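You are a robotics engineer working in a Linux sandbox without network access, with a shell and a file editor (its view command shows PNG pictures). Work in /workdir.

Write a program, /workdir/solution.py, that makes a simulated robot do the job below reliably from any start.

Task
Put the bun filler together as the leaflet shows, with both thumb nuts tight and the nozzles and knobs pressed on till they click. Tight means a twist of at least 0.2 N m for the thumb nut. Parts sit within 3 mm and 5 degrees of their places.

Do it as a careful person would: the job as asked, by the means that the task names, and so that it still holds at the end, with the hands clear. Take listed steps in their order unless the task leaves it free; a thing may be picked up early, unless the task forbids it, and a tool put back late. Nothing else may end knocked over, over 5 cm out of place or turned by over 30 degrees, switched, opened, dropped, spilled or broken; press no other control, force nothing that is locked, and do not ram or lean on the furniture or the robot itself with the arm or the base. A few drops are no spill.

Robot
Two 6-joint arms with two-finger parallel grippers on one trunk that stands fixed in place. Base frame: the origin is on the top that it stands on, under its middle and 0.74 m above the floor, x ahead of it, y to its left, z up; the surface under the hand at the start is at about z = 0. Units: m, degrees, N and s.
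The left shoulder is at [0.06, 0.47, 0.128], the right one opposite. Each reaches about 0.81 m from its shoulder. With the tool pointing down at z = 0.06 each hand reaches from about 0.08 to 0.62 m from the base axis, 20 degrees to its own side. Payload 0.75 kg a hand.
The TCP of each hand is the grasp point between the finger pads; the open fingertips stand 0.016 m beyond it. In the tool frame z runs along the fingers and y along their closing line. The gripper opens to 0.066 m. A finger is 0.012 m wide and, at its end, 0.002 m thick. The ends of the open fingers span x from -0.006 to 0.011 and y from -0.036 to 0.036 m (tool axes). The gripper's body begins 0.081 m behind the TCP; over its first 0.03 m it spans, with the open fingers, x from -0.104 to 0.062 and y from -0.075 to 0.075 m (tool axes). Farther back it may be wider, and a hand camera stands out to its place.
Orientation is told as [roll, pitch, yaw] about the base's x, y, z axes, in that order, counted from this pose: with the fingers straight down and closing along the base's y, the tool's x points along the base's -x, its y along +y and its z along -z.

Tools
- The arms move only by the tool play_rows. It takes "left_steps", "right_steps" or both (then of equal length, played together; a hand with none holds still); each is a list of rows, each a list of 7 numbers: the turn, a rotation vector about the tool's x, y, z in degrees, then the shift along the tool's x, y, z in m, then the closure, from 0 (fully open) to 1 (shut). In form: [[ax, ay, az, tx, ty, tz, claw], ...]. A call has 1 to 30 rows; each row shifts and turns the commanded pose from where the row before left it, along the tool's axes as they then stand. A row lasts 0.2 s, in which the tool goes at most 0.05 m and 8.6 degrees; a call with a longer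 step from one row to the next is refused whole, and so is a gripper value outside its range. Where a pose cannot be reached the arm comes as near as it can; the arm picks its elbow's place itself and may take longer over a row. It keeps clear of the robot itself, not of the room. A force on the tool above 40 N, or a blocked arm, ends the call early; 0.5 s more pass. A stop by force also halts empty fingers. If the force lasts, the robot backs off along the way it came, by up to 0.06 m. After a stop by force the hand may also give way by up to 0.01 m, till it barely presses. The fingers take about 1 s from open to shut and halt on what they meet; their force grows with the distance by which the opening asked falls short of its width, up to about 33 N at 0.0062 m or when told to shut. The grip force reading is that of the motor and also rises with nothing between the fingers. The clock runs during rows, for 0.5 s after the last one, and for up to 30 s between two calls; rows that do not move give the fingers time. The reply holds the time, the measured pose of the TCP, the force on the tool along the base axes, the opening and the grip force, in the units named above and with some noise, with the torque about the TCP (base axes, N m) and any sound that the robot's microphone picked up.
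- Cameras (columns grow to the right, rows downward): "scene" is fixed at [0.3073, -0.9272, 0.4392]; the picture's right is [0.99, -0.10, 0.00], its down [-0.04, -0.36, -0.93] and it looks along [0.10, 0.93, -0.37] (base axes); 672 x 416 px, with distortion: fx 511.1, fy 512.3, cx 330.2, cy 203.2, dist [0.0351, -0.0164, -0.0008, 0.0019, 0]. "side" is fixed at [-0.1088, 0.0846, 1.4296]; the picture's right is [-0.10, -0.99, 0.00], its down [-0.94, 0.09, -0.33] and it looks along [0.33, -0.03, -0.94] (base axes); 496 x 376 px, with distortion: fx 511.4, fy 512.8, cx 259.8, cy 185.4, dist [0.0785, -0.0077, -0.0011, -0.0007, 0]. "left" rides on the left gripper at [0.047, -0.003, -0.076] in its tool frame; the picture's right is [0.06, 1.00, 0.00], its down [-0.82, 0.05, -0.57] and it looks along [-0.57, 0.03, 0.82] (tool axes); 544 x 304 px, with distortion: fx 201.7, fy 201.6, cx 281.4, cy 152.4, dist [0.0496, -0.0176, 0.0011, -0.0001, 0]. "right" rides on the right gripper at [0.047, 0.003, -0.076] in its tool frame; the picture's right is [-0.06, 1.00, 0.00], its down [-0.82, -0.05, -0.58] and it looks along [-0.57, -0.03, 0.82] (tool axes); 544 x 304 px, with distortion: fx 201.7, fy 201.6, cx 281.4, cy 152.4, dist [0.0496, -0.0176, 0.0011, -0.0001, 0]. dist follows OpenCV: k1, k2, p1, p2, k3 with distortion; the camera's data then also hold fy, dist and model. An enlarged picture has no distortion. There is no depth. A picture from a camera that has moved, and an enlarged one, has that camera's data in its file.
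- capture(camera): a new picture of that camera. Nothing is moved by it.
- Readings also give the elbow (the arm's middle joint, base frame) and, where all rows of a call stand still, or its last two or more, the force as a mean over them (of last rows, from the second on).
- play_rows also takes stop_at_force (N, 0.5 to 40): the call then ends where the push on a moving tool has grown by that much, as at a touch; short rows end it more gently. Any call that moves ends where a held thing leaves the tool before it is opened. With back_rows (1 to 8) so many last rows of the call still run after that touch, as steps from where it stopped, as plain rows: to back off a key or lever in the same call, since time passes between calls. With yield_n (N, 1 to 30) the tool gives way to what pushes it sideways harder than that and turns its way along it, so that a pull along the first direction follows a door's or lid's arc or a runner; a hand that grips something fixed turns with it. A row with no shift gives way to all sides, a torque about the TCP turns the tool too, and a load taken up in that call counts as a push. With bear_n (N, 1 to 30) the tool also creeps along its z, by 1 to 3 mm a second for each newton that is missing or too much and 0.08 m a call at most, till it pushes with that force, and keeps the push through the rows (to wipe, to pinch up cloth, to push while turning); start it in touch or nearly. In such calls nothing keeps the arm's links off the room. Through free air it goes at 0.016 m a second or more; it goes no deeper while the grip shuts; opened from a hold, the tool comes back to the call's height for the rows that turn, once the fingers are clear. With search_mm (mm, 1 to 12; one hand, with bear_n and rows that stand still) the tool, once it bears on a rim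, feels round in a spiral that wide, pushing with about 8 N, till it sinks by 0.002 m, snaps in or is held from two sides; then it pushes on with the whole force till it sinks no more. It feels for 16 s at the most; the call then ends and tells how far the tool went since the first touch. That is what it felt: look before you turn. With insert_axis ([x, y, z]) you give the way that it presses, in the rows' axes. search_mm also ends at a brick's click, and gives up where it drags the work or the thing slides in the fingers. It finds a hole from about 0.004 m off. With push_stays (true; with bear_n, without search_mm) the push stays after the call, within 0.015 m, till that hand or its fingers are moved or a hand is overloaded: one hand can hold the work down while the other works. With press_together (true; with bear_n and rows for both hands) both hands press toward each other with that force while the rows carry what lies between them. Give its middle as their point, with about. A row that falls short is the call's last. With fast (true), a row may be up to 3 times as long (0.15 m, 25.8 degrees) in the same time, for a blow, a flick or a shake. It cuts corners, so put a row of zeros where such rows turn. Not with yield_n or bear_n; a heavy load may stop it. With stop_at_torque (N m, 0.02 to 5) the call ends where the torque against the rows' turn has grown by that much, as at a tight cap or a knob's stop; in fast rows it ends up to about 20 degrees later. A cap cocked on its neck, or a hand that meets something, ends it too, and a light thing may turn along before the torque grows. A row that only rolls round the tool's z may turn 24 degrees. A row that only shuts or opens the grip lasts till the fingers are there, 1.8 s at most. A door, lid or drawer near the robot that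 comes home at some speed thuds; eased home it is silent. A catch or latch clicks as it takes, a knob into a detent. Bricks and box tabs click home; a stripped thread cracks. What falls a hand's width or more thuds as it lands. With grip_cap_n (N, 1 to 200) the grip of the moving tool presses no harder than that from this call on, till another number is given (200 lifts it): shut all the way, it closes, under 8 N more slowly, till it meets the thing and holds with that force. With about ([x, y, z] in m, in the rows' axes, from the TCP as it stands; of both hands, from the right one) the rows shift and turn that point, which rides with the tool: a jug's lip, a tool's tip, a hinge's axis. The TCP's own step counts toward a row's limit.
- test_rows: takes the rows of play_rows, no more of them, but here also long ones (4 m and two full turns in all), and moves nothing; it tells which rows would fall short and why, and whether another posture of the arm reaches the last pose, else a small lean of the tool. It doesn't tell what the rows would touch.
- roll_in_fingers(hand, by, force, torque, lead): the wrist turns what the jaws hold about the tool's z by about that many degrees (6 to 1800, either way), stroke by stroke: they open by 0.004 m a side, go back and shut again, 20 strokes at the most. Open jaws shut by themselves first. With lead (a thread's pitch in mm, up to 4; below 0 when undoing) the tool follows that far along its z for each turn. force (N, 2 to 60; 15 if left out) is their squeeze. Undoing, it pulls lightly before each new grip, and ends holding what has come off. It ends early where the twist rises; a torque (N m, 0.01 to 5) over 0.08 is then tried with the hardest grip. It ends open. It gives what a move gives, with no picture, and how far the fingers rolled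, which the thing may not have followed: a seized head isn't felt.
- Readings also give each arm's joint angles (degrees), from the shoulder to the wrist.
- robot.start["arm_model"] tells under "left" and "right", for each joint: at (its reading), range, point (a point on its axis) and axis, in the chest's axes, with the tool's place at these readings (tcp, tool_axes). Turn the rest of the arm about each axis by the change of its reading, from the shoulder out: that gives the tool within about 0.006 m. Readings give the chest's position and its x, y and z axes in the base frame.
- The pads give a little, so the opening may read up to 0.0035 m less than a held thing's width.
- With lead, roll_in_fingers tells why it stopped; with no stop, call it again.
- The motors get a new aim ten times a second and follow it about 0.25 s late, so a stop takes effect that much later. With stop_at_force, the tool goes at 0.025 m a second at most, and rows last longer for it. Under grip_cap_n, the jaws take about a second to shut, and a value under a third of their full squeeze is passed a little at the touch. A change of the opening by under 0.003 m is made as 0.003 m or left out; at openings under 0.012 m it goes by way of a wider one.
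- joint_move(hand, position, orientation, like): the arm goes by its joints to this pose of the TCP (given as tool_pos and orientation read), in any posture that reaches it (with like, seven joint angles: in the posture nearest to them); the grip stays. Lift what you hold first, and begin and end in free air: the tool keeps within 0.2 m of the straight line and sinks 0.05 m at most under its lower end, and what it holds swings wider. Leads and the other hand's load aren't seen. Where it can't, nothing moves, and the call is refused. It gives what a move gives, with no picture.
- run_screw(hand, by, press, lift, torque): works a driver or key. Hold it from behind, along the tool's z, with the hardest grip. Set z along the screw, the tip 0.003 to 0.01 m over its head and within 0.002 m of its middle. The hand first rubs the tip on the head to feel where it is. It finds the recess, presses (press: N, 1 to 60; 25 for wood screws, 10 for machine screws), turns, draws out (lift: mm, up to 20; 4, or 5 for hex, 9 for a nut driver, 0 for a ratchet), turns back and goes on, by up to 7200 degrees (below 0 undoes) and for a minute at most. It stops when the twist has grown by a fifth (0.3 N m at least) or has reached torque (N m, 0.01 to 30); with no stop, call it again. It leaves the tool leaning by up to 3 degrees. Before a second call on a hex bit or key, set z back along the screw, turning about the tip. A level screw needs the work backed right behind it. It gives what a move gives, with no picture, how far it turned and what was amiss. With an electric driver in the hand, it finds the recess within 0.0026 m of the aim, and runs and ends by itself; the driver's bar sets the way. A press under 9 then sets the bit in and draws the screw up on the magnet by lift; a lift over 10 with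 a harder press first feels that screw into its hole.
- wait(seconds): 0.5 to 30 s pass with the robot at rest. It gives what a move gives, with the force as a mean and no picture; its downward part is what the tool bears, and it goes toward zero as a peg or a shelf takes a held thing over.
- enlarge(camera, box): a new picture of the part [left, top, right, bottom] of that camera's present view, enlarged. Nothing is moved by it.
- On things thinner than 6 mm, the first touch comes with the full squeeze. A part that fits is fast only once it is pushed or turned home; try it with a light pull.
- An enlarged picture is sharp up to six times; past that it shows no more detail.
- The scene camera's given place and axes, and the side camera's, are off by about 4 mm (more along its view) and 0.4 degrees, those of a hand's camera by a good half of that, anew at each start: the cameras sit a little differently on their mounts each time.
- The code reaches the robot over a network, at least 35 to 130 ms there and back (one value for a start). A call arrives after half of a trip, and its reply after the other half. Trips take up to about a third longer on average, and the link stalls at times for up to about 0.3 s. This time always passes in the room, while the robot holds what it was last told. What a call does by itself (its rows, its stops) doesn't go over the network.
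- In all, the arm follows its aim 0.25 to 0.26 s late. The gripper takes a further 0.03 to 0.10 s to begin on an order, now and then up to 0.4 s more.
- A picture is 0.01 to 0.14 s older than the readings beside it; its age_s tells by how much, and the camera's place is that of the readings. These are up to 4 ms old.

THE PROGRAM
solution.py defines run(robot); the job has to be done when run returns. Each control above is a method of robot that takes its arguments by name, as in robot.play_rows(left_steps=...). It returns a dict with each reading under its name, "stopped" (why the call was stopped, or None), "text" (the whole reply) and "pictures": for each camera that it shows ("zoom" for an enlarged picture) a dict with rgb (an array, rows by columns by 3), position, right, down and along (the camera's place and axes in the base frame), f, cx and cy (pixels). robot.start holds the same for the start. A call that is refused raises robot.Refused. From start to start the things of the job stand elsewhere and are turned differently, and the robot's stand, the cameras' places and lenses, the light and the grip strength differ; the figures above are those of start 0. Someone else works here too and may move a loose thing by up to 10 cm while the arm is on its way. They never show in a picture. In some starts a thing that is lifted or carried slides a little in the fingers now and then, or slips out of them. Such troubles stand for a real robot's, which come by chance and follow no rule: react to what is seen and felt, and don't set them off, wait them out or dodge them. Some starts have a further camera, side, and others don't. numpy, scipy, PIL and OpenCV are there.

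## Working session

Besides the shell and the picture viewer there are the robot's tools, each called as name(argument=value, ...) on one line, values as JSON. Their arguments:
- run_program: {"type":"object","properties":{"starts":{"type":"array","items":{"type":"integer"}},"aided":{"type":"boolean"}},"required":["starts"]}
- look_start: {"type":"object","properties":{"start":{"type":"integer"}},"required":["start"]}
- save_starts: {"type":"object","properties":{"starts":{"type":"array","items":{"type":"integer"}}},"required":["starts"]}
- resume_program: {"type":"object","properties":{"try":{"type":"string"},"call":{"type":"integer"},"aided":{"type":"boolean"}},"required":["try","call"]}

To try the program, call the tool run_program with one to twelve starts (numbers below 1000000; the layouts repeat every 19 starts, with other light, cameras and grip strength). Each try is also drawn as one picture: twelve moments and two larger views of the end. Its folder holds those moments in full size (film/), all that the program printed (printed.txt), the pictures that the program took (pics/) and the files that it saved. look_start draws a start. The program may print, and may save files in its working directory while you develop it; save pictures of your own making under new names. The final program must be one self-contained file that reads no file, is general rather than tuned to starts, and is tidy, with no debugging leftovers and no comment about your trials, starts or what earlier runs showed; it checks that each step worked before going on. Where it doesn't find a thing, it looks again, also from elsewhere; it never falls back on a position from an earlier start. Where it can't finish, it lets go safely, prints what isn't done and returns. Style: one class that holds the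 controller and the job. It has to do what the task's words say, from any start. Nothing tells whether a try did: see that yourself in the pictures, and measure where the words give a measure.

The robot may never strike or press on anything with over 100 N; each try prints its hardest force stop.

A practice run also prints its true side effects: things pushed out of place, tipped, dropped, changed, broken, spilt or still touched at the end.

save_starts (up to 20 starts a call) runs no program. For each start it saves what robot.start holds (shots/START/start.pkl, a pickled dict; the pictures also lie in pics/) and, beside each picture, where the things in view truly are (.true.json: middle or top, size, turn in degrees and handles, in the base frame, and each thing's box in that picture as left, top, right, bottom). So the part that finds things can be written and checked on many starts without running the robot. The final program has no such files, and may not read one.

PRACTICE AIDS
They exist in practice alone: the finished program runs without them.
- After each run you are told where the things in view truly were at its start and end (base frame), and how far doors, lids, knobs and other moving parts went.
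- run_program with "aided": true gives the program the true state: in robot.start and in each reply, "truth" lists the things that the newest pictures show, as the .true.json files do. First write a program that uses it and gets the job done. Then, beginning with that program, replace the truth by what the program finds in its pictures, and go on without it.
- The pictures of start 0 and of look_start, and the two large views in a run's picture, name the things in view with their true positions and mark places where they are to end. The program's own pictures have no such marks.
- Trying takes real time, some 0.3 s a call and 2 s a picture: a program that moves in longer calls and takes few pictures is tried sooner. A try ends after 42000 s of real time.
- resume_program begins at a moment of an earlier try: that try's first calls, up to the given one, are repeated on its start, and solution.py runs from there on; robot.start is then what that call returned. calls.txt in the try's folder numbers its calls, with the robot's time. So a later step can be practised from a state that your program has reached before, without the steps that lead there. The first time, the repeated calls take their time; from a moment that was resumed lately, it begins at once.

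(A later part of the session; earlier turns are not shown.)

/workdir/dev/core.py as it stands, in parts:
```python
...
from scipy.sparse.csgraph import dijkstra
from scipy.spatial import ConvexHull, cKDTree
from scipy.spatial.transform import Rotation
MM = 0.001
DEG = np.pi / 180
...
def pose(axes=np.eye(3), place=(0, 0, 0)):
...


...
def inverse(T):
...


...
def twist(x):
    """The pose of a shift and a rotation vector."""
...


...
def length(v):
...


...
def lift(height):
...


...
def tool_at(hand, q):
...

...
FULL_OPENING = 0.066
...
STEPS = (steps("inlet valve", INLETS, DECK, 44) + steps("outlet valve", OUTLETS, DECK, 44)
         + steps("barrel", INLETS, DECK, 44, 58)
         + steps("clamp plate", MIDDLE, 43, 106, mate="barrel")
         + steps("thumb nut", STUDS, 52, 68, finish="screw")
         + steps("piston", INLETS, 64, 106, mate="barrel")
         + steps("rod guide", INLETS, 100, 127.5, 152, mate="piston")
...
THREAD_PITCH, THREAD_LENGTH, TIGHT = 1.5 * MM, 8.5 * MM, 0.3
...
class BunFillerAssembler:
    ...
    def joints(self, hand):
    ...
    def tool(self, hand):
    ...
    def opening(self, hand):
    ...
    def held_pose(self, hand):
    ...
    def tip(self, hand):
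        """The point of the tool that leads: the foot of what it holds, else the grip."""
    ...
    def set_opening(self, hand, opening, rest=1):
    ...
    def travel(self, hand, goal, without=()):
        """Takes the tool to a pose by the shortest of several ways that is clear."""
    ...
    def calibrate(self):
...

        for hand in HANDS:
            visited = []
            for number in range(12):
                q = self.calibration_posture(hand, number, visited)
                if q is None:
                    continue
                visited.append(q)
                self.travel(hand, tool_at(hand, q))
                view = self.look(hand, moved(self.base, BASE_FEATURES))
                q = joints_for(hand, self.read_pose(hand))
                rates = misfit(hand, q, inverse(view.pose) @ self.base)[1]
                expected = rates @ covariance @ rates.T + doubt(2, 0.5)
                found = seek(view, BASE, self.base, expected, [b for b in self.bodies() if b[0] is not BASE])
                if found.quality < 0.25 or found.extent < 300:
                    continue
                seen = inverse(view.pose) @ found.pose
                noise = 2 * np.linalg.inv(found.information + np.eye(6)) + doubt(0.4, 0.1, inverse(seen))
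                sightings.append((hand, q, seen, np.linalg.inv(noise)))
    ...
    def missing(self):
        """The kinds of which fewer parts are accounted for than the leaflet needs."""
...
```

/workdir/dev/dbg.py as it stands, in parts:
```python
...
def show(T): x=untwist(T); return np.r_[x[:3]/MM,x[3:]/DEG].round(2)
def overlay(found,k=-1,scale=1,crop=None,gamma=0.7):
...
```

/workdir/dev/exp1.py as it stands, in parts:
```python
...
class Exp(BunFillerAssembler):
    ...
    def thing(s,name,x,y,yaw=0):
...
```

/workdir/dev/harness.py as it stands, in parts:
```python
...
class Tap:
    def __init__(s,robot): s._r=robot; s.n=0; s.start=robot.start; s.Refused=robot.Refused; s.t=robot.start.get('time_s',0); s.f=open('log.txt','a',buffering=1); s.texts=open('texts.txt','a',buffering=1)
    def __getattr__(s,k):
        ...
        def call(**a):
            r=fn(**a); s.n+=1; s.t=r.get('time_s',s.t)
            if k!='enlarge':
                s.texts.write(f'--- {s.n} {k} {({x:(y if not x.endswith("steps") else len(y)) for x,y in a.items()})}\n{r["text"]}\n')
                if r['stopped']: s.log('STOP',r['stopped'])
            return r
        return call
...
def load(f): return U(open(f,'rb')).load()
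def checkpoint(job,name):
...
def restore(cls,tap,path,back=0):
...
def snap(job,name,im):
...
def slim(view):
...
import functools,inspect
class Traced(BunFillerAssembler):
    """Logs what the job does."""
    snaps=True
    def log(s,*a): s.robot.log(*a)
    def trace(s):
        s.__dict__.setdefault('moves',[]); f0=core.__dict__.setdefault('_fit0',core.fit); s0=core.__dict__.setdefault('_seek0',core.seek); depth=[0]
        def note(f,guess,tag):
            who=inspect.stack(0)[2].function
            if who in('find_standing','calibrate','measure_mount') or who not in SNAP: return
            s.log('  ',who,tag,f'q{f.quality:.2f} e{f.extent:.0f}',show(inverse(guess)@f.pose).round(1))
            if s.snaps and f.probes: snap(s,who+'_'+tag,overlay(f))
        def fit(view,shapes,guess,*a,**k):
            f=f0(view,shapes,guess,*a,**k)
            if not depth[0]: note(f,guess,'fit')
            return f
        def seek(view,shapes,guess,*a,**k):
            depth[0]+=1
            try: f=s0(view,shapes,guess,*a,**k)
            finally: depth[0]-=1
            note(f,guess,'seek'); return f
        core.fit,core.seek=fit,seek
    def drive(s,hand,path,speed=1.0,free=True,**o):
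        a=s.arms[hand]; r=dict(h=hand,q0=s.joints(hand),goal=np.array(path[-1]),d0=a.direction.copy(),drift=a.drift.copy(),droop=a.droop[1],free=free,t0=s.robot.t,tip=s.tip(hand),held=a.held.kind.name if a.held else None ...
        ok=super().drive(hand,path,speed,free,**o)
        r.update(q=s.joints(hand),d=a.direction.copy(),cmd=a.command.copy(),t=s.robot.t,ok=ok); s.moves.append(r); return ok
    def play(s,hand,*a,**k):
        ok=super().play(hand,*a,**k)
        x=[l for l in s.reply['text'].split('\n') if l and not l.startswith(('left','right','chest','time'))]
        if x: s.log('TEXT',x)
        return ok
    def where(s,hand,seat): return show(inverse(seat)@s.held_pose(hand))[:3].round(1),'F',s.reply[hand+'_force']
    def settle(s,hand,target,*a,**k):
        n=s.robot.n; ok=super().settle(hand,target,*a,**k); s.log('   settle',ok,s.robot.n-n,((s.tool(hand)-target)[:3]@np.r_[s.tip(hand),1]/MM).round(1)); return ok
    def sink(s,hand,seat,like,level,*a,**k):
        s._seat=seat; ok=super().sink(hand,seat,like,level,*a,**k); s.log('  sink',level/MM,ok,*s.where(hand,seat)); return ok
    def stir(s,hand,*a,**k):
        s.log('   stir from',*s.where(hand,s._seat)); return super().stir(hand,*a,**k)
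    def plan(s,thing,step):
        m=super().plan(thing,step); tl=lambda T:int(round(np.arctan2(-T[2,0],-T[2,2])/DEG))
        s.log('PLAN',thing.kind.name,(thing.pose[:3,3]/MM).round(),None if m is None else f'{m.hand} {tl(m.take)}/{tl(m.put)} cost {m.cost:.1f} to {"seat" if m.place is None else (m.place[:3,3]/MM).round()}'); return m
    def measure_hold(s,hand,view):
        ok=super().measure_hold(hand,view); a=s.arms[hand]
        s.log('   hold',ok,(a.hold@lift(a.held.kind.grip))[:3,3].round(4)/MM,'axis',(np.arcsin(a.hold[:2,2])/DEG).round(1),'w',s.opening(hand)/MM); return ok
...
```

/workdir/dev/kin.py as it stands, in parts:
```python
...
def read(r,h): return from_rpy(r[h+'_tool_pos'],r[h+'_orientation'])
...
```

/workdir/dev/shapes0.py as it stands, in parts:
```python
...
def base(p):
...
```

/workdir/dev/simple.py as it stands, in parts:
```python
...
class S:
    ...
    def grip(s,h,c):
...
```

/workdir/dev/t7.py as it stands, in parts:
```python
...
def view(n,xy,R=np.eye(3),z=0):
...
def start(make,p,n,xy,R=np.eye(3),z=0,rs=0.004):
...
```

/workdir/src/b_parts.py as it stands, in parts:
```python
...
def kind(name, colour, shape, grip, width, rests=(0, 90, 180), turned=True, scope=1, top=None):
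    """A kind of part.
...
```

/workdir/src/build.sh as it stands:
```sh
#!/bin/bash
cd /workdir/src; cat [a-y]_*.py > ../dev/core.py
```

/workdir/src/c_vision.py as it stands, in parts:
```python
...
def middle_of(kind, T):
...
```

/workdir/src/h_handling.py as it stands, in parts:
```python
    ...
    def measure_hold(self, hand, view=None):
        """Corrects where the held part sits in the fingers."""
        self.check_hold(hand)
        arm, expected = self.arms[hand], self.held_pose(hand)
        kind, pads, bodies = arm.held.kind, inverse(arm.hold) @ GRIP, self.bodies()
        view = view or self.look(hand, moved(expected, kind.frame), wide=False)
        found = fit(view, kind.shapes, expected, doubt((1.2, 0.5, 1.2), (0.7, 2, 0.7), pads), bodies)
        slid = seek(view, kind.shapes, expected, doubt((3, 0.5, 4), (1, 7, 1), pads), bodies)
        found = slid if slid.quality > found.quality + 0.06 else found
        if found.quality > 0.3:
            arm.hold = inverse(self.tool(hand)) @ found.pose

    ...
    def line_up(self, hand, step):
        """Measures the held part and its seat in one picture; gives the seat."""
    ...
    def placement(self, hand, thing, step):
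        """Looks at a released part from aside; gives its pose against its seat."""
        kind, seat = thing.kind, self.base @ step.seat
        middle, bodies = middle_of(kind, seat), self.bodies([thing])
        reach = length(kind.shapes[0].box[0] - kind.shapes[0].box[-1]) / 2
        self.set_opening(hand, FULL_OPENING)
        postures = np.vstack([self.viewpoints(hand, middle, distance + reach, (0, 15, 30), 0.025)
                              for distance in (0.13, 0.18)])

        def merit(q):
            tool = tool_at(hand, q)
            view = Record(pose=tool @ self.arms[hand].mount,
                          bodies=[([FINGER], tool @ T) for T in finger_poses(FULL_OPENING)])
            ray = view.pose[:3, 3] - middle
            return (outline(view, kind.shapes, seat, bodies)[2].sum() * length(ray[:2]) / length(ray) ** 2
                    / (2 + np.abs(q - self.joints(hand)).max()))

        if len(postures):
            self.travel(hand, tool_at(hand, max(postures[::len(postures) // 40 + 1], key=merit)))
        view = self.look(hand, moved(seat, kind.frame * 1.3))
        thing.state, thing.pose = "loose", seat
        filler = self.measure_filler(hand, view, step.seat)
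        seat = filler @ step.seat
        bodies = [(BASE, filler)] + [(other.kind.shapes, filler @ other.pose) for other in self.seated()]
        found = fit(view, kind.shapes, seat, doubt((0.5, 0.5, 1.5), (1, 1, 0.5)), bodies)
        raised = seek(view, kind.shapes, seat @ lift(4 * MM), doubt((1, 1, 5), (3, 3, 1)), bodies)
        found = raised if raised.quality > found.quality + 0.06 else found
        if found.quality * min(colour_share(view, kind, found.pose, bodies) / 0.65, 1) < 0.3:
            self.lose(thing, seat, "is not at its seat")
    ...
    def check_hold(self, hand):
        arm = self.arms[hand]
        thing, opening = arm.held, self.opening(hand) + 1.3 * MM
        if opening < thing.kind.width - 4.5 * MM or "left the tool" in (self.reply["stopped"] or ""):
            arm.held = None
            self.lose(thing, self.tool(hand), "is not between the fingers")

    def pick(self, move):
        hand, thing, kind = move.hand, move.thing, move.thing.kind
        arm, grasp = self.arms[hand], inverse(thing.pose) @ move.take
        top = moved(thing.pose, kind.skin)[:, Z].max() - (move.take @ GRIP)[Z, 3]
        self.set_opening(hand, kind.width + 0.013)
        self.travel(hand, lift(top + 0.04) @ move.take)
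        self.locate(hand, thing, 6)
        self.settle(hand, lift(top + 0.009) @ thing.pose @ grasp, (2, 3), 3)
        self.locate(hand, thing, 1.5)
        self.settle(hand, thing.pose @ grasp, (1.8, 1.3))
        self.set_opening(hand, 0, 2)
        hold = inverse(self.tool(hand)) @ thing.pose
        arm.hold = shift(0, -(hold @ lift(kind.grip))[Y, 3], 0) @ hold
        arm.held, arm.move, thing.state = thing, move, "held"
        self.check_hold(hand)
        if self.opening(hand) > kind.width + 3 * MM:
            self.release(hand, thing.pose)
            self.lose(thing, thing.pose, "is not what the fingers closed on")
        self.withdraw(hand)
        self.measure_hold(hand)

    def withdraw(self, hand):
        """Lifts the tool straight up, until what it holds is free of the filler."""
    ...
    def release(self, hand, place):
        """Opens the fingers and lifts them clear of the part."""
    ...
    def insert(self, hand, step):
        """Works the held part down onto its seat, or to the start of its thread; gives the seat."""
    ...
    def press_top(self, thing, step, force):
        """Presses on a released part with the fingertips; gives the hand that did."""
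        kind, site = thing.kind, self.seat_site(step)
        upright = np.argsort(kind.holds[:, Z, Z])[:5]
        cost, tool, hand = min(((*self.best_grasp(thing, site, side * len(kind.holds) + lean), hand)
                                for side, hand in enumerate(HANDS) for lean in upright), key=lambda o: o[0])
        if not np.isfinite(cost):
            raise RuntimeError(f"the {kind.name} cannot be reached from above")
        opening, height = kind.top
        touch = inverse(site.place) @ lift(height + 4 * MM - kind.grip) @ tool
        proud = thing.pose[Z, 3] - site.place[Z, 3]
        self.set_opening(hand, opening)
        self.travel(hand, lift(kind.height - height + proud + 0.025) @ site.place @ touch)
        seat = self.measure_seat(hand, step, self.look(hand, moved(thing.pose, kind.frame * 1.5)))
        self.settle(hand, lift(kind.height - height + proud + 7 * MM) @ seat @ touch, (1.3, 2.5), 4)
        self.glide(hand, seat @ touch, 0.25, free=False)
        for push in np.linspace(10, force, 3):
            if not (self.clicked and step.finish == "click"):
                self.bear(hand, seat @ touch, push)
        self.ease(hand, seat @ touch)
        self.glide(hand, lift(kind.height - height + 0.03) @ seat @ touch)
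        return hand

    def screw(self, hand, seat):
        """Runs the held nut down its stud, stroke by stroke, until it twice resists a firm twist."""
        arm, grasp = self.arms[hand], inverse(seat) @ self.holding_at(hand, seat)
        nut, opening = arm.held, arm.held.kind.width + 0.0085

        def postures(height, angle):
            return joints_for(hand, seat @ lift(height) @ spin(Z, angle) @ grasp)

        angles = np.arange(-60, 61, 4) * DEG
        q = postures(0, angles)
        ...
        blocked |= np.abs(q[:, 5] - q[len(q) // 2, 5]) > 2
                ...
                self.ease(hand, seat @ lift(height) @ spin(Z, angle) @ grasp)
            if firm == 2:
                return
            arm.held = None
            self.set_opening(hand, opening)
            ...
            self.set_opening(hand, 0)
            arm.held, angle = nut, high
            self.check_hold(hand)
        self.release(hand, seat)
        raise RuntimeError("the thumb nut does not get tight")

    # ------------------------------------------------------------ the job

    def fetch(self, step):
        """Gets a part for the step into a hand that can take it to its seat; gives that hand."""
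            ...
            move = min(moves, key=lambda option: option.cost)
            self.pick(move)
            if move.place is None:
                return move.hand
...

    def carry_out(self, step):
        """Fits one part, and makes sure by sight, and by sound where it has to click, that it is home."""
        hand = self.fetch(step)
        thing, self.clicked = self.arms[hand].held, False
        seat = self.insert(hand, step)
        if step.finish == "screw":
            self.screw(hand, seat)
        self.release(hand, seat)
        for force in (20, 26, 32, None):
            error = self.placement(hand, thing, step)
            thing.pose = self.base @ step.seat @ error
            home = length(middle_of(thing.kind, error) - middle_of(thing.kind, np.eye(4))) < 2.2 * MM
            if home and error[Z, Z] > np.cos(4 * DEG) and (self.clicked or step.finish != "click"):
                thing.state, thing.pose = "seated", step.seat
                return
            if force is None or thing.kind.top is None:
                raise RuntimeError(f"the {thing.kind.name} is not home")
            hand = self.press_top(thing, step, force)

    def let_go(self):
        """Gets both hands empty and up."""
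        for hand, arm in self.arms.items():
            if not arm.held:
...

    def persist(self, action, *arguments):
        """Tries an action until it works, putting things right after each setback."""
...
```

```bash
cd /workdir && cat > dev/ed.py <<'E'
def sub(p,a,b,n=1):
    p='/workdir/src/'+[f for f in __import__('os').listdir('/workdir/src') if f.startswith(p+'_')][0] if len(p)==1 else p
    s=open(p).read(); assert s.count(a)>=1,(p,a); assert n!=1 or s.count(a)==1,(p,a,s.count(a)); open(p,'w').write(s.replace(a,b))
E
PYTHONPATH=dev python - <<'E'
from ed import sub
sub('a','ConvexHull, cKDTree','ConvexHull')
sub('f','''            self.set_opening(hand, FULL_OPENING)
            self.travel(hand, tool_at(hand, q))
''','''            self.travel(hand, tool_at(hand, q))
            self.set_opening(hand, FULL_OPENING)
''')
sub('h','''        self.set_opening(hand, FULL_OPENING)
        postures = np.vstack''','''        postures = np.vstack''')
sub('h','''key=merit)))
''','''key=merit)))
            self.set_opening(hand, FULL_OPENING)
''')
sub('h','''            arm.held = None
            self.set_opening(hand, opening)
''','''            self.set_opening(hand, opening)
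''')
sub('h','''            arm.held, angle = nut, high
            self.check_hold(hand)
        self.release(hand, seat)
        raise RuntimeError("the thumb nut does not get tight")
''','''            self.check_hold(hand)
            angle = high
        return False
''')
sub('h','''            if firm == 2:
                return
''','''            if firm == 2:
                return True
''')
sub('h','''        nut, opening = arm.held, arm.held.kind.width + 0.0085
''','''        opening = arm.held.kind.width + 0.0085
''')
sub('h','''    def pick(self, move):
''','''    def grip(self, move):
''')
sub('h','''"is not what the fingers closed on")
        self.withdraw(hand)
        self.measure_hold(hand)
''','''"is not what the fingers closed on")
''')
sub('h','''            self.pick(move)
''','''            self.grip(move)
            self.withdraw(move.hand)
            self.measure_hold(move.hand)
''')
s=open('src/h_handling.py').read(); i=s.index('    def carry_out'); j=s.index('    def let_go')
s=s[:i]+'''    def carry_out(self, step):
        """Fits one part and makes sure that it is home: by sight, and by its click or its twist."""
        hand = self.fetch(step)
        thing, self.clicked = self.arms[hand].held, False
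        seat = self.insert(hand, step)
        tight = step.finish == "screw" and self.screw(hand, seat)
        self.release(hand, seat)
        for force in (20, 26, 32, None):
            error = self.placement(hand, thing, step)
            thing.pose = self.base @ step.seat @ error
            home = length(middle_of(thing.kind, error) - middle_of(thing.kind, np.eye(4))) < 2.2 * MM
            if home and error[Z, Z] > np.cos(4 * DEG) and (step.finish == "set" or self.clicked or tight):
                thing.state, thing.pose = "seated", step.seat
                return
            if force and step.finish == "screw" and error[Z, 3] < THREAD_LENGTH + 3 * MM:
                tight = self.screw_again(hand, thing, step)
            elif force and thing.kind.top is not None:
                hand = self.press_top(thing, step, force)
            else:
                raise RuntimeError(f"the {thing.kind.name} is not home")

'''+s[j:]
s=s.replace('''    # ------------------------------------------------------------ the job
''','''    def screw_again(self, hand, nut, step):
        move, seat = self.arms[hand].move, self.base @ step.seat
        move.take = lift(nut.pose[Z, 3] - seat[Z, 3]) @ move.put
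        self.grip(move)
        seat = self.line_up(hand, step)
        tight = self.screw(hand, seat)
        self.release(hand, seat)
        return tight

    # ------------------------------------------------------------ the job
''')
open('src/h_handling.py','w').write(s)
s=open('dev/harness.py').read(); i=s.index('class Traced')
s=s[:i]+'''class Traced(BunFillerAssembler):
    """Logs what the job does."""
    snaps=True
    def log(s,*a): s.robot.log(*a)
    def trace(s):
        s.__dict__.setdefault('moves',[]); s.__dict__.setdefault('views',[]); f0=core.__dict__.setdefault('_fit0',core.fit); s0=core.__dict__.setdefault('_seek0',core.seek); depth=[0]
        def note(f,guess,tag,view,shapes,a,k):
            fr=sys._getframe(2); who=fr.f_code.co_name
            if who=='examine': who=fr.f_back.f_code.co_name
            if who not in SNAP: return
            s.log('    ',who,tag,f'q{f.quality:.2f} e{f.extent:.0f}',show(inverse(guess)@f.pose).round(1))
            if s.snaps and f.probes: snap(s,who+'_'+tag,overlay(f))
        def fit(view,shapes,guess,*a,**k):
            f=f0(view,shapes,guess,*a,**k)
            if not depth[0]: note(f,guess,'fit',view,shapes,a,k)
            return f
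        def seek(view,shapes,guess,*a,**k):
            depth[0]+=1
            try: f=s0(view,shapes,guess,*a,**k)
            finally: depth[0]-=1
            note(f,guess,'seek',view,shapes,a,k); return f
        core.fit,core.seek=fit,seek
        def pr(*a):
            s.log('PRINT',*a); print(*a)
        core.print=pr
    def drive(s,hand,path,speed=1.0,free=True,**o):
        a=s.arms[hand]; r=dict(h=hand,q0=s.joints(hand),goal=np.array(path[-1]),d0=a.direction.copy(),drift=a.drift.copy(),droop=a.droop[1],free=free,t0=s.robot.t,tip=s.tip(hand),held=a.held.kind.name if a.held else None,off=a.offset.copy())
        ok=super().drive(hand,path,speed,free,**o)
        r.update(q=s.joints(hand),d=a.direction.copy(),cmd=a.command.copy(),t=s.robot.t,ok=ok); s.moves.append(r); return ok
    def where(s,hand,seat): return (show(inverse(seat)@s.held_pose(hand))[:3].round(1) if s.arms[hand].held else None),'F',s.reply[hand+'_force']
    def settle(s,hand,target,*a,**k):
        n=s.robot.n; ok=super().settle(hand,target,*a,**k); s.log('   settle',ok,s.robot.n-n,((s.tool(hand)-target)[:3]@np.r_[s.tip(hand),1]/MM).round(1)); return ok
    def sink(s,hand,seat,*a,**k):
        s._seat=seat; ok=super().sink(hand,seat,*a,**k); s.log('  SINK',ok,*s.where(hand,seat)); return ok
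    def stir(s,hand,*a,**k):
        s.log('   stir from',*s.where(hand,s._seat)); return super().stir(hand,*a,**k)
    def bear(s,hand,target,force):
        super().bear(hand,target,force); s.log('   bear',force,((s.tool(hand)-target)[:3]@np.r_[s.tip(hand),1]/MM).round(1),*s.where(hand,s._seat),s.opening(hand)/MM)
    def plan(s,thing,step):
        t=time.process_time(); m=super().plan(thing,step); tl=lambda T:int(round(np.arctan2(-T[2,0],-T[2,2])/DEG))
        s.log('PLAN',thing.kind.name,(thing.pose[:3,3]/MM).round(),None if m is None else f'{m.hand} {tl(m.take)}/{tl(m.put)} cost {m.cost:.1f} to {"seat" if m.place is None else (m.place[:3,3]/MM).round()}',f'{time.process_time()-t:.0f}s'); return m
    def measure_hold(s,hand,view=None):
        super().measure_hold(hand,view); a=s.arms[hand]
        s.log('   hold',(a.hold@lift(a.held.kind.grip))[:3,3].round(4)/MM,'axis',(np.arcsin(a.hold[:2,2])/DEG).round(1),'w',s.opening(hand)/MM)
    def spot(s,view):
        s.views.append(dict(view=slim(view),known=list(s.things),close=[],base=s.base,leaflet=s.leaflet)); t=time.process_time(); n=len(s.things); super().spot(view)
        s.log('SPOT',view.camera,(view.pose[:3,3]/MM).round(),f'{time.process_time()-t:.0f}s',len(s.views[-1]['close']),'looks',[x.kind.name for x in s.things[n:]])
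        snap(s,'wide',view.tiles[0].pic['rgb'][:,:,::-1])
    def identify(s,camera,rivals):
        s._ex=[]; rivals=list(rivals); n=len(s.things); ex=s.examine
        def examine(view,kind,T,*a):
            f=ex(view,kind,T,*a); s._ex.append((view,kind,T,f)); return f
        s.examine=examine
        try: super().identify(camera,rivals)
        finally: del s.examine
        ok=len(s.things)>n
        s.views[-1]['close'].append(dict(view=slim(s._ex[0][0]),rivals=rivals,ok=ok,res=[(k.name,T,f.quality,f.extent,f.pose) for v,k,T,f in s._ex]))
        v,k,T,f=max(s._ex,key=lambda e:e[3].quality); s._ex=None
        if f.probes:
            im=overlay(f); cv2.putText(im,f'{ok} {k.name} {T[2,2]:.1f} q{f.quality:.2f} s{max(g.score for g in rivals):.2f}',(5,25),0,.8,(0,255,255),2); snap(s,'id',im)
    def placement(s,hand,thing,step):
        e=super().placement(hand,thing,step); s.log('PLACED',thing.kind.name,show(e).round(1),'clicked',s.clicked,s.truth(s.base@step.seat@lift(thing.kind.height/2))); return e
    def truth(s,T):
        tr=s.robot.truth
        if not tr: return ''
        b=min(tr,key=lambda t:length(np.array(t.get('middle',t.get('top')))-T[:3,3])); return f"truth {b['name']} {(np.array(b.get('middle',b.get('top')))/MM).round(1)} vs {(T[:3,3]/MM).round(1)}"
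    def follow(s,hand,postures,push=0,**o):
        ok=super().follow(hand,postures,push,**o)
        if 'stop_at_torque' in o:
            s._k+=1
            if s._k%5==1 or not ok: s.log('   turn',s._k,*s.where(hand,s._seat),'T',s.reply[hand+'_torque'][2],s.opening(hand)/MM,(s.arms[hand].drift/MM).round(1))
        return ok
    def screw(s,hand,seat):
        s._k=0; s._seat=seat; ok=super().screw(hand,seat); s.log('SCREWED',ok,s._k); return ok
    def search(s,*a,**k):
        super().search(*a,**k); s.log('MISSING',[k.name for k in s.missing()])
    def carry_out(s,step):
        i=[x is step for x in STEPS].index(True); s.log('STEP',i,step.kind.name); s._seat=s.base@step.seat; super().carry_out(step); checkpoint(s,i)
    def go(s,first=None,last=len(STEPS)):
        s.trace()
        try:
            if first is None:
                if not s.persist(s.get_bearings): return
                s.log('base',show(s.base),'leaflet',None if s.leaflet is None else show(s.leaflet)); checkpoint(s,'bearings')
            if first in (None,'search'):
                if not s.persist(s.search): return
                for t in s.things: s.log('  thing',t.kind.name,(middle_of(t.kind,t.pose)/MM).round(),t.pose[:3,2].round(2),s.truth(t.pose@lift(t.kind.height/2)))
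                checkpoint(s,'search'); first=0
            for i in range(first,last):
                if not s.persist(s.carry_out,STEPS[i]): s.log('FAILED',i); print('FAILED',i); break
            else: s.log('DONE',last)
            s.persist(s.park)
        except Exception: s.log(traceback.format_exc()); print(traceback.format_exc())
        checkpoint(s,'end')
def again(robot,run,name,first,last=len(STEPS),cls=Traced):
    import glob
    restore(cls,Tap(robot),glob.glob(f'/workdir/runs/{run}*/ck_{name}.pkl')[0]).go(first,last)
SNAP=('locate','measure_hold','measure_seat','measure_filler','placement')
'''
s=s.replace("s.texts=open('texts.txt','a',buffering=1)","s.texts=open('texts.txt','a',buffering=1); s.truth=robot.start.get('truth')")
s=s.replace("s.t=r.get('time_s',s.t)\n","s.t=r.get('time_s',s.t); s.truth=r.get('truth') or s.truth\n")
s=s.replace("""                if r['stopped']: s.log('STOP',r['stopped'])
""","""                if r['stopped']: s.log('STOP',r['stopped'][:110])
                x=[l for l in r['text'].split('\\n') if l and not l.startswith(('left','right','chest','time','stop'))]
                if x: s.log('TEXT',x,[k for k in r if 'sound' in k or 'heard' in k])
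""")
open('dev/harness.py','w').write(s)
E
bash src/build.sh; python -c "
import json;d=json.load(open('shots/0/pics/000_side.true.json'));print(str(d)[:600])"
cat > solution.py <<'E'
import sys; sys.path.insert(0,'/workdir/dev')
from harness import *
def run(robot): Traced(Tap(robot)).go()
E
cd dev && python -c "import harness"
```

```text
{'time_s': 0.0, 'things': [{'name': 'filler base', 'centre': [0.404, 0.005, 0.076], 'size': [0.33, 0.125, 0.151], 'yaw': -90.0, 'tilt': 0, 'foot_top_z': [0.0, 0.151], 'box': [214, 144, 327, 204]}, {'name': 'inlet valve', 'centre': [0.282, 0.111, 0.011], 'size': [0.02, 0.02, 0.022], 'yaw': -2.0, 'tilt': 0, 'foot_top_z': [0.0, 0.022], 'box': [234, 217, 240, 225]}, {'name': 'outlet valve', 'centre': [0.475, -0.188, 0.011], 'size': [0.02, 0.02, 0.022], 'yaw': 172.0, 'tilt': 0, 'foot_top_z': [0.0, 0.022]}, {'name': 'pump barrel', 'centre': [0.193, 0.233, 0.035], 'size': [0.046, 0.046, 0.07], 'yaw':
```

```bash
cd /workdir && python - <<'E'
s=open('dev/harness.py').read()
i=s.index('    def truth(s,T):'); j=s.index('    def follow(s')
s=s[:i]+'''    def truth(s,T):
        try:
            tr=s.robot.truth
            if not tr: return ''
            if isinstance(tr,dict): tr=tr['things']
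            b=min(tr,key=lambda t:length(np.array(t['centre'])-T[:3,3]))
            return f"truth {b['name']} {((np.array(b['centre'])-T[:3,3])/MM).round()} tilt {b.get('tilt')}" if length(np.array(b['centre'])-T[:3,3])<.03 else ''
        except Exception as e: return repr(e)+str(s.robot.truth)[:200]
'''+s[j:]
open('dev/harness.py','w').write(s)
E
```

```text
(no output)
```

run_program(starts=[0,1], aided=true)

```text
start 0: the program ran to its end; ended at 2320 s after 1559 calls; force stops 1, the hardest at 40 N; side effects: none; picture: runs/029_start0/film.png
truly, at the start (base frame, m): filler base middle [0.404, 0.005, 0.076], turned -90.0 degrees; inlet valve middle [0.282, 0.111, 0.011], turned -2.0 degrees; outlet valve middle [0.475, -0.188, 0.011], turned 172.0 degrees; pump barrel middle [0.193, 0.233, 0.035], turned -137.0 degrees; piston middle [0.638, -0.284, 0.044], turned 81.0 degrees; rod guide middle [0.47, -0.263, 0.008], turned 119.0 degrees; inlet valve middle [0.323, -0.285, 0.011], turned 68.0 degrees; outlet valve middle [0.444, -0.332, 0.011], turned -169.0 degrees; pump barrel middle [0.245, 0.395, 0.035], turned -36.0 degrees; piston middle [0.156, -0.262, 0.044], turned -156.0 degrees; rod guide middle [0.513, -0.074, 0.008], turned -97.0 degrees; clamp plate middle [0.17, 0.075, 0.005], turned 67.0 degrees; push bar middle [0.381, 0.266, 0.007], turned -153.0 degrees; hopper lid middle [0.585, 0.338, 0.018], turned 109.0 degrees; thumb nut middle [0.34, -0.228, 0.011], turned 26.0 degrees; nozzle middle [0.169, -0.168, 0.018], turned 114.0 degrees
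truly, at the end (base frame, m): filler base middle [0.403, 0.007, 0.076], turned -90.0 degrees; inlet valve middle [0.42, -0.081, 0.048], turned -9.0 degrees; outlet valve middle [0.365, -0.079, 0.048], turned 143.0 degrees; pump barrel middle [0.421, -0.027, 0.071], turned -132.0 degrees; piston middle [0.638, -0.284, 0.044], turned 81.0 degrees; rod guide middle [0.47, -0.263, 0.008], turned 119.0 degrees; inlet valve middle [0.421, -0.027, 0.047], turned 83.0 degrees; outlet valve middle [0.365, -0.026, 0.047], turned -172.0 degrees; pump barrel middle [0.42, -0.08, 0.071], turned -82.0 degrees; piston middle [0.156, -0.262, 0.044], turned -156.0 degrees; rod guide middle [0.513, -0.074, 0.008], turned -97.0 degrees; clamp plate middle [0.42, -0.054, 0.048], turned 90.0 degrees; push bar middle [0.381, 0.266, 0.007], turned -153.0 degrees; hopper lid middle [0.585, 0.338, 0.018], turned 109.0 degrees; thumb nut middle [0.421, 0.032, 0.07], turned 73.0 degrees; nozzle middle [0.169, -0.168, 0.018], turned 114.0 degrees
Setback: the thumb nut is not between the fingers
Setback: the thumb nut is not between the fingers
Setback: the thumb nut does not go in
Setback: the thumb nut does not go in
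Setback: the thumb nut does not go in
Setback: the thumb nut does not go in
Setback: the thumb nut does not go in
FAILED 7

start 1: the program ran to its end; ended at 1978 s after 1223 calls; force stops 10, the hardest at 40 N; side effects: none; picture: runs/029_start1/film.png
truly, at the start (base frame, m): filler base middle [0.348, 0.02, 0.076], turned -90.0 degrees; inlet valve middle [0.078, 0.018, 0.011], turned 62.0 degrees; outlet valve middle [0.233, -0.157, 0.011], turned -95.0 degrees; pump barrel middle [0.468, 0.396, 0.035], turned -179.0 degrees; piston middle [0.447, -0.284, 0.044], turned -8.0 degrees; rod guide middle [0.098, -0.147, 0.008], turned -172.0 degrees; inlet valve middle [0.332, -0.217, 0.011], turned -8.0 degrees; outlet valve middle [0.459, -0.119, 0.011], turned 118.0 degrees; pump barrel middle [0.312, 0.318, 0.035], turned -24.0 degrees; piston middle [0.449, 0.033, 0.044], turned -173.0 degrees; rod guide middle [0.059, -0.079, 0.008], turned -20.0 degrees; clamp plate middle [0.211, 0.349, 0.005], turned 92.0 degrees; push bar middle [0.395, 0.283, 0.007], turned -76.0 degrees; hopper lid middle [0.589, 0.316, 0.018], turned -136.0 degrees; thumb nut middle [0.341, -0.307, 0.011], turned -43.0 degrees; nozzle middle [0.164, -0.216, 0.018], turned 174.0 degrees
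truly, at the end (base frame, m): filler base middle [0.347, 0.02, 0.076], turned -90.0 degrees; inlet valve middle [0.364, -0.067, 0.047], turned 137.0 degrees; outlet valve middle [0.309, -0.013, 0.047], turned -108.0 degrees; pump barrel middle [0.364, -0.014, 0.071], turned 137.0 degrees; piston middle [0.364, -0.014, 0.108], turned 28.0 degrees; rod guide middle [0.364, -0.015, 0.108], turned 167.0 degrees; inlet valve middle [0.364, -0.014, 0.047], turned 6.0 degrees; outlet valve middle [0.308, -0.067, 0.047], turned 44.0 degrees; pump barrel middle [0.365, -0.067, 0.071], turned -52.0 degrees; rod guide middle [0.364, -0.068, 0.108], turned -51.0 degrees; clamp plate middle [0.366, -0.041, 0.048], turned 90.0 degrees; push bar middle [0.365, -0.042, 0.135], turned -90.0 degrees; hopper lid middle [0.589, 0.316, 0.018], turned -136.0 degrees; thumb nut middle [0.365, -0.125, 0.063], turned -8.0 degrees; nozzle middle [0.164, -0.216, 0.018], turned 174.0 degrees; thumb nut middle [0.365, 0.045, 0.063], turned 16.0 degrees
Setback: the barrel is not where it was
Setback: the knob is not home
Setback: the right arm was stopped on its way
Setback: the knob is not home
Setback: the right arm was stopped on its way
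Setback: the knob is not between the fingers
Setback: the right arm was stopped on its way
Setback: the knob is not between the fingers
FAILED 14
```

```bash
cd /workdir; cat > lg <<'E'
#!/bin/bash
# lg RUN [START]
d=$(ls -d /workdir/runs/$1_start${2:-*} | head -1); cat $d/log.txt | tr -s ' ' | sed 's/\[ /[/g; s/ \]/]/g'
E
./lg 029 0 | grep -E "base|SPOT|MISSING|thing|STEP|PLAN|PLACED|PRINT|STOP|TEXT|SINK|SCREW" | cut -c1-170 | head -90
```

```text
[68 104s] base [408. 6.86 0. 0. 0. -89.69] leaflet [549.33 -22.62 0. 0. 0. -0.39]
[82 108s] SPOT right [368. -9. 300.] 13s 11 looks ['rod guide', 'knob', 'inlet valve', 'thumb nut', 'nozzle', 'outlet valve', 'piston', 'nozzle']
[91 131s] SPOT left [231. 383. 300.] 10s 5 looks ['lid', 'push bar', 'barrel', 'barrel', 'clamp plate']
[101 144s] SPOT right [232. -404. 298.] 12s 7 looks ['thumb nut', 'knob', 'inlet valve', 'outlet valve']
[108 160s] SPOT left [103. 119. 298.] 9s 4 looks ['rod guide']
[113 176s] SPOT right [363. -275. 303.] 6s 1 looks []
[118 188s] SPOT left [364. 252. 298.] 5s 1 looks []
[123 198s] SPOT right [362. -399. 298.] 4s 1 looks ['piston']
[123 198s] MISSING []
[123 198s] thing rod guide [475. -265. 8.] [0. 0. 1.] truth rod guide [-5. 2. 0.] tilt 0
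[123 198s] thing knob [234. -260. 9.] [0. 0. 1.] 
[123 198s] thing inlet valve [287. 112. 11.] [0. 0. 1.] truth inlet valve [-5. -1. 0.] tilt 0
[123 198s] thing thumb nut [106. -230. 12.] [0. 0. 1.] 
[123 198s] thing nozzle [262. -170. 16.] [0.03 -1. 0.] 
[123 198s] thing outlet valve [480. -189. 12.] [0. 0. 1.] truth outlet valve [-5. 1. -1.] tilt 0
[123 198s] thing piston [158. -264. 44.] [0. 0. 1.] truth piston [-2. 2. 0.] tilt 0
[123 198s] thing nozzle [173. -168. 18.] [-0.38 0.93 0.] truth nozzle [-4. -0. 0.] tilt 90
[123 198s] thing lid [589. 336. 20.] [0. 0. 1.] truth hopper lid [-4. 2. -2.] tilt 0
[123 198s] thing push bar [384. 265. 8.] [0. 0. 1.] truth push bar [-3. 1. -1.] tilt 0
[123 198s] thing barrel [195. 231. 35.] [0. 0. 1.] truth pump barrel [-2. 2. 0.] tilt 0
[123 198s] thing barrel [248. 394. 34.] [0. 0. 1.] truth pump barrel [-3. 1. 1.] tilt 0
[123 198s] thing clamp plate [172. 73. 7.] [0. 0. 1.] truth clamp plate [-2. 2. -2.] tilt 0
[123 198s] thing thumb nut [346. -226. 12.] [0. 0. 1.] truth thumb nut [-6. -2. -1.] tilt 0
[123 198s] thing knob [391. -402. 10.] [0. 0. 1.] 
[123 198s] thing inlet valve [329. -283. 11.] [0. 0. 1.] truth inlet valve [-6. -2. 0.] tilt 0
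[123 198s] thing outlet valve [452. -330. 11.] [0. 0. 1.] truth outlet valve [-8. -2. -0.] tilt 0
[123 198s] thing rod guide [517. -75. 7.] [0. 0. 1.] truth rod guide [-4. 1. 1.] tilt 0
[123 198s] thing piston [645. -280. 43.] [0. 0. 1.] truth piston [-7. -4. 1.] tilt 0
[123 198s] STEP 0 inlet valve
[123 198s] PLAN inlet valve [287. 112. -0.] left 20/20 cost 6.0 to seat 0s
[123 198s] PLAN inlet valve [329. -283. -0.] right 10/10 cost 4.4 to seat 0s
[144 232s] SINK True [0.6 -0.4 1.7] F [10.3, 14.1, 20.0]
[153 242s] PLACED inlet valve [0.4 -0.1 0.3 0.1 0. 0.] clicked False truth inlet valve [-5. -2. -0.] tilt 1
[153 242s] STEP 1 inlet valve
[153 242s] PLAN inlet valve [287. 112. -0.] right 20/20 cost 6.2 to seat 0s
[170 266s] SINK False [1.3 -0.8 4.] F [11.3, 10.4, 14.4]
[180 280s] SINK True [0.8 -0.1 1.8] F [14.1, 13.3, 19.0]
[189 289s] PLACED inlet valve [0.2 -0.4 1.2 0.8 0.7 -0.] clicked False truth inlet valve [-5. -2. 1.] tilt 1
[189 289s] STEP 2 outlet valve
[189 289s] PLAN outlet valve [480. -189. 1.] right 0/0 cost 3.9 to seat 0s
[189 289s] PLAN outlet valve [452. -330. 0.] right 0/0 cost 3.9 to seat 0s
[204 311s] SINK True [-0. 0.7 1.6] F [-4.3, -4.9, -1.4]
[217 334s] SINK True [0. 0.5 2.2] F [0.0, 7.9, 26.9]
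[226 344s] PLACED outlet valve [-0.5 0.4 0.9 -0.5 0.2 0.] clicked False truth outlet valve [-3. -2. -0.] tilt 2
[226 344s] STEP 3 outlet valve
[226 344s] PLAN outlet valve [480. -189. 1.] right 0/0 cost 3.7 to seat 0s
[241 363s] SINK True [-0.4 0.7 2.1] F [3.5, 4.4, 9.9]
[254 387s] SINK False [-0.6 0.8 2.9] F [2.4, 4.4, 34.4]
[262 398s] SINK False [-0.4 -0.2 4.6] F [-1.9, 1.9, 30.7]
[274 417s] SINK False [1.4 -1.1 5.2] F [-1.9, -1.1, 28.4]
[286 435s] SINK False [0.1 0.8 3.1] F [0.3, 1.4, 30.5]
[298 454s] SINK False [0.1 0.1 3.3] F [-6.9, -9.4, 26.2]
[307 467s] SINK False [1. -0.4 7.9] F [1.9, 3.4, 35.1]
[315 479s] SINK False [1.3 -4.7 6.3] F [-6.3, -2.0, 32.0]
[326 494s] SINK False [-0. 0.2 14.9] F [3.0, 7.7, 32.5]
[334 504s] SINK True [-0.5 0.6 2.] F [-2.1, -1.8, 10.8]
[343 513s] PLACED outlet valve [-0.5 -0.1 0.6 -0.8 -0.1 -0.] clicked False truth outlet valve [-4. -1. 1.] tilt 2
[343 513s] STEP 4 barrel
[343 513s] PLAN barrel [195. 231. -0.] left 20/20 cost 4.6 to seat 0s
[343 513s] PLAN barrel [248. 394. -1.] left 20/20 cost 4.6 to seat 0s
[363 542s] SINK True [-1. 0.8 1.5] F [-8.0, 12.4, 3.8]
[372 550s] PLACED barrel [0.4 0.2 0.6 0.8 -0.1 -0.] clicked False truth pump barrel [-5. -1. -0.] tilt 0
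[372 550s] STEP 5 barrel
[372 550s] PLAN barrel [248. 394. -1.] left 0/0 cost 4.3 to [255. 0. 0.] 0s
[386 573s] PLAN barrel [255. -0. 1.] right 10/10 cost 2.3 to seat 0s
[402 596s] SINK True [0. 0.6 2.1] F [1.0, 0.6, 8.9]
[411 605s] PLACED barrel [0.3 -0. 0.3 0.5 0.1 0.] clicked False truth pump barrel [-4. -2. -0.] tilt 0
[411 605s] STEP 6 clamp plate
[411 605s] PLAN clamp plate [172. 73. 2.] right 10/10 cost 3.2 to seat 0s
[430 631s] SINK True [-0.1 -0.1 1.1] F [2.7, 3.2, 7.3]
[439 639s] PLACED clamp plate [1. -0.6 0.5 0.6 0.1 -0.2] clicked False truth clamp plate [-5. -3. 1.] tilt 0
[439 639s] STEP 7 thumb nut
[439 639s] PLAN thumb nut [106. -230. 1.] right 0/0 cost 12.2 to [155. 0. 0.] 0s
[439 639s] PLAN thumb nut [346. -226. 1.] right 0/0 cost 12.2 to [155. 0. 0.] 0s
[454 661s] PLAN thumb nut [106. -230. 1.] right 0/0 cost 12.2 to [255. 0. 0.] 0s
[454 661s] PLAN thumb nut [154. 0. 0.] left 0/0 cost 10.2 to seat 0s
[466 679s] STOP stopped in row 5 (left hand): the held thing left the tool; the commanded pose is now the measured one
[466 679s] PRINT Setback: the thumb nut is not between the fingers
[473 687s] SPOT left [94. 149. 305.] 1s 1 looks ['thumb nut']
[473 687s] MISSING []
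[473 687s] STEP 7 thumb nut
[473 687s] PLAN thumb nut [106. -230. 1.] right 0/0 cost 12.2 to [255. 0. 0.] 0s
[473 687s] PLAN thumb nut [153. -2. 1.] left 0/0 cost 10.2 to seat 0s
[490 713s] SINK True [2.5 -0.2 9.4] F [13.9, -18.3, 2.4]
[496 721s] STOP stopped in row 6 (left hand): the torque grew by the amount asked; the commanded pose is now the measured one
[501 729s] STOP stopped in row 7 (left hand): the torque grew by the amount asked; the commanded pose is now the measured one
[502 730s] SCREWED True 3
[508 738s] PLACED thumb nut [-0.3 0.4 7.3 -0.7 -0.7 -0.] clicked False truth thumb nut [-4. -2. 7.] tilt 0
[513 752s] STOP stopped in row 23 (left hand): the force on the tool passed its limit at 40 N (the readings are from after the
[519 774s] STOP stopped in row 20 (left hand): the arm was blocked; the commanded pose is now the measured one
```

```bash
cd /workdir && for d in runs/029_start0 runs/029_start1; do stat -c '%y %n' $d/dbg/$(ls $d/dbg | head -1) $d/dbg/$(ls $d/dbg | tail -1) $d/film.png; done; ./lg 029 0 | awk '/STEP 7/{c++} c>=2' | cut -c1-200 | head -90
```

```text
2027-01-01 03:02:43.731898936 +0000 runs/029_start0/dbg/0072_id.jpg
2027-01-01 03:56:10.926518839 +0000 runs/029_start0/dbg/1553_measure_hold_seek.jpg
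1970-01-01 00:00:00.000000000 +0000 runs/029_start0/film.png
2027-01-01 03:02:41.951567923 +0000 runs/029_start1/dbg/0073_id.jpg
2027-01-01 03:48:53.692229324 +0000 runs/029_start1/dbg/1212_locate_seek.jpg
1970-01-01 00:00:00.000000000 +0000 runs/029_start1/film.png
[473 687s] STEP 7 thumb nut
[473 687s] PLAN thumb nut [106. -230. 1.] right 0/0 cost 12.2 to [255. 0. 0.] 0s
[473 687s] PLAN thumb nut [153. -2. 1.] left 0/0 cost 10.2 to seat 0s
[476 693s] locate seek q0.59 e203 [1.6 0.9 0.5 -0.1 -0. -0.]
[477 695s] settle True 1 [-0.5 -0.7 1.]
[478 695s] locate seek q0.57 e198 [-0.2 0. 0.6 -0. 0.1 -0.]
[479 696s] settle True 1 [-0.6 0.2 -0.6]
[482 699s] measure_hold fit q0.53 e153 [0.6 0.1 -0.2 -0.2 -0. 0.]
[482 699s] measure_hold seek q0.52 e153 [0.6 0.1 -0.3 -0.2 0. 0.]
[482 699s] hold [3. 0.6 11.5] axis [0.1 0.1] w 26.00
[486 707s] measure_hold fit q0.55 e313 [-0. 0. 0.1 -0.4 -0. -0.]
[486 707s] measure_hold seek q0.55 e313 [-0. 0. 0.1 -0.6 0. -0.]
[486 707s] hold [3.1 0.7 11.4] axis [0.5 0.2] w 26.00
[486 707s] measure_filler seek q0.47 e583 [-0.8 -0.8 -0.5 0.1 -0.3 -0.3]
[488 710s] settle True 2 [0.2 -1.1 -0.5]
[490 713s] SINK True [2.5 -0.2 9.4] F [13.9, -18.3, 2.4]
[491 713s] measure_hold fit q0.55 e156 [-0. 0.2 -0.4 -0.4 -0.1 -0.]
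[491 713s] measure_hold seek q0.54 e158 [-0. 0.1 -0.4 -0.6 -0.1 -0.]
[491 713s] hold [3.4 0.7 11.8] axis [0.9 0.2] w 26.00
[492 714s] turn 1 [2.6 -0.2 9.2] F [16.7, -22.0, 12.8] T 0.54 26.00 [-1.4 -2.9]
[496 721s] STOP stopped in row 6 (left hand): the torque grew by the amount asked; the commanded pose is now the measured one
[496 721s] turn 2 [-0.9 0.6 10.9] F [-10.3, 11.2, -2.0] T -0.05 26.00 [-1.3 -2.3]
[501 729s] STOP stopped in row 7 (left hand): the torque grew by the amount asked; the commanded pose is now the measured one
[501 729s] turn 3 [-0.4 0.7 12.3] F [1.5, -2.1, -0.2] T 0.07 26.00 [0. -1.4]
[502 730s] SCREWED True 3
[508 738s] measure_filler seek q0.53 e1197 [1.2 -0.4 -0.2 -0.3 0.4 0.4]
[508 738s] placement fit q0.70 e426 [-0.3 0.4 7.3 -0.7 -0.7 -0.]
[508 738s] placement seek q0.71 e426 [-0.2 -0. 3.7 -0.6 -0.9 -0.]
[508 738s] PLACED thumb nut [-0.3 0.4 7.3 -0.7 -0.7 -0.] clicked False truth thumb nut [-4. -2. 7.] tilt 0
[511 743s] locate seek q0.55 e196 [1.5 -0.8 0.6 -0. 0.2 0.]
[513 752s] STOP stopped in row 23 (left hand): the force on the tool passed its limit at 40 N (the readings are from after the
[513 752s] settle False 2 [0.7 -2.9 33.8]
[514 752s] locate seek q0.48 e197 [0.2 0.7 0.4 -0. -0. 0.]
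[519 774s] STOP stopped in row 20 (left hand): the arm was blocked; the commanded pose is now the measured one
[519 774s] settle False 5 [-8.3 -11.6 15.1]
[520 776s] PRINT Setback: the thumb nut is not between the fingers
[528 787s] SPOT right [348. -150. 293.] 1s 1 looks []
[532 792s] SPOT right [483. -149. 298.] 1s 1 looks []
[536 805s] SPOT left [474. 248. 297.] 0s 0 looks []
[539 809s] SPOT left [349. 111. 299.] 0s 0 looks []
[544 820s] SPOT right [482. -149. 300.] 1s 1 looks []
[548 830s] SPOT left [336. 374. 297.] 0s 0 looks []
[552 836s] SPOT right [345. -404. 299.] 1s 0 looks []
[556 843s] SPOT left [87. 104. 297.] 0s 0 looks []
[559 848s] SPOT left [469. 251. 299.] 0s 0 looks []
[563 854s] SPOT right [214. -412. 299.] 1s 0 looks []
[567 858s] SPOT right [347. -151. 302.] 1s 1 looks []
[570 863s] SPOT right [474. -407. 297.] 0s 0 looks []
[574 869s] SPOT left [131. 443. 281.] 0s 0 looks []
[578 874s] SPOT right [87. -280. 298.] 0s 0 looks []
[582 880s] SPOT left [466. 380. 298.] 0s 0 looks []
[585 886s] SPOT left [476. 254. 298.] 0s 0 looks []
[588 892s] SPOT left [225. -26. 298.] 0s 0 looks []
[593 904s] SPOT right [476. -405. 300.] 1s 0 looks []
[593 904s] MISSING ['thumb nut']
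[593 904s] STEP 7 thumb nut
[593 904s] PLAN thumb nut [106. -230. 1.] right 0/0 cost 12.2 to [155. 0. 0.] 0s
[596 911s] locate seek q0.55 e203 [0.9 0.7 -0.8 0. -0. -0.]
[598 914s] settle True 2 [-0.2 1.2 1.3]
[599 914s] locate seek q0.60 e197 [-0.1 0. 0.2 0. 0.1 0.]
[600 916s] settle True 1 [-0.5 -0.2 0.9]
[603 918s] measure_hold fit q0.53 e151 [-0. 0.2 0.2 0.5 -0. -0.]
[603 918s] measure_hold seek q0.53 e151 [0. 0.2 0.2 0.6 -0.1 -0.]
[603 918s] hold [2.6 -0. 11.4] axis [-0.1 0.3] w 26.00
[605 921s] measure_hold fit q0.56 e151 [-0. 0. 0. 0.2 -0. -0.]
[605 921s] measure_hold seek q0.56 e151 [-0. 0. 0. 0.2 -0. -0.]
[605 921s] hold [2.6 0. 11.4] axis [0.1 0.3] w 26.00
[608 926s] PLAN thumb nut [156. 0. 0.] left 0/0 cost 10.1 to seat 0s
[612 935s] locate seek q0.57 e202 [-0.2 -2.3 1.4 -0.1 -0. 0.]
[615 939s] settle False 3 [0.5 -2.2 -0.7]
[616 939s] locate seek q0.53 e199 [-0. 0.2 0.4 0. -0. -0.]
[621 946s] settle False 5 [0.2 -2.7 0.2]
[624 948s] measure_hold fit q0.47 e170 [0.6 0.3 0.2 -0. -0.1 -0.]
[624 948s] measure_hold seek q0.47 e172 [0.6 0.4 0.3 -0.1 -0.1 -0.1]
[624 948s] hold [5.3 0.6 12.1] axis [0.2 0.3] w 26.20
[628 956s] measure_hold fit q0.50 e346 [0.2 -0.2 -0.1 -0.8 -0.1 -0.]
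[628 956s] measure_hold seek q0.51 e346 [0.2 -0.3 -0.1 -1. -0.1 -0.]
[628 956s] hold [5.3 0.8 12.1] axis [1.1 0.4] w 26.20
[628 956s] measure_filler seek q0.42 e319 [-0.4 -0.7 0.1 0.4 -0.3 -0.6]
[631 960s] settle False 3 [2.3 0.6 9.6]
[632 962s] stir from [-0.6 2.3 29.4] F [6.7, -7.5, 20.6]
[634 966s] bear 5 [0.8 2.2 0.7] [-2.2 0.8 29.1] F [6.6, -6.5, 15.9] 26.00
[634 966s] SINK False [-2.2 0.8 29.1] F [6.6, -6.5, 15.9]
[637 968s] measure_hold fit q0.56 e331 [-0.1 -0.7 1. -0.6 0.1 0.]
[637 968s] measure_hold seek q0.57 e333 [-0.1 -0.8 1. -0.8 0.2 0.]
[637 968s] hold [4.8 0.6 11.2] axis [1.6 0.7] w 26.00
[637 968s] measure_filler seek q0.51 e360 [-0. -0.8 -0.5 0. -0. -0.6]
[640 972s] settle False 3 [1.5 0.6 10.3]
[641 973s] stir from [-0.4 1.5 30.3] F [-5.2, 11.2, 12.4]
[643 978s] bear 5 [0.9 1.1 1.] [-1.1 0.9 30.3] F [1.8, 0.9, 11.0] 26.00
```

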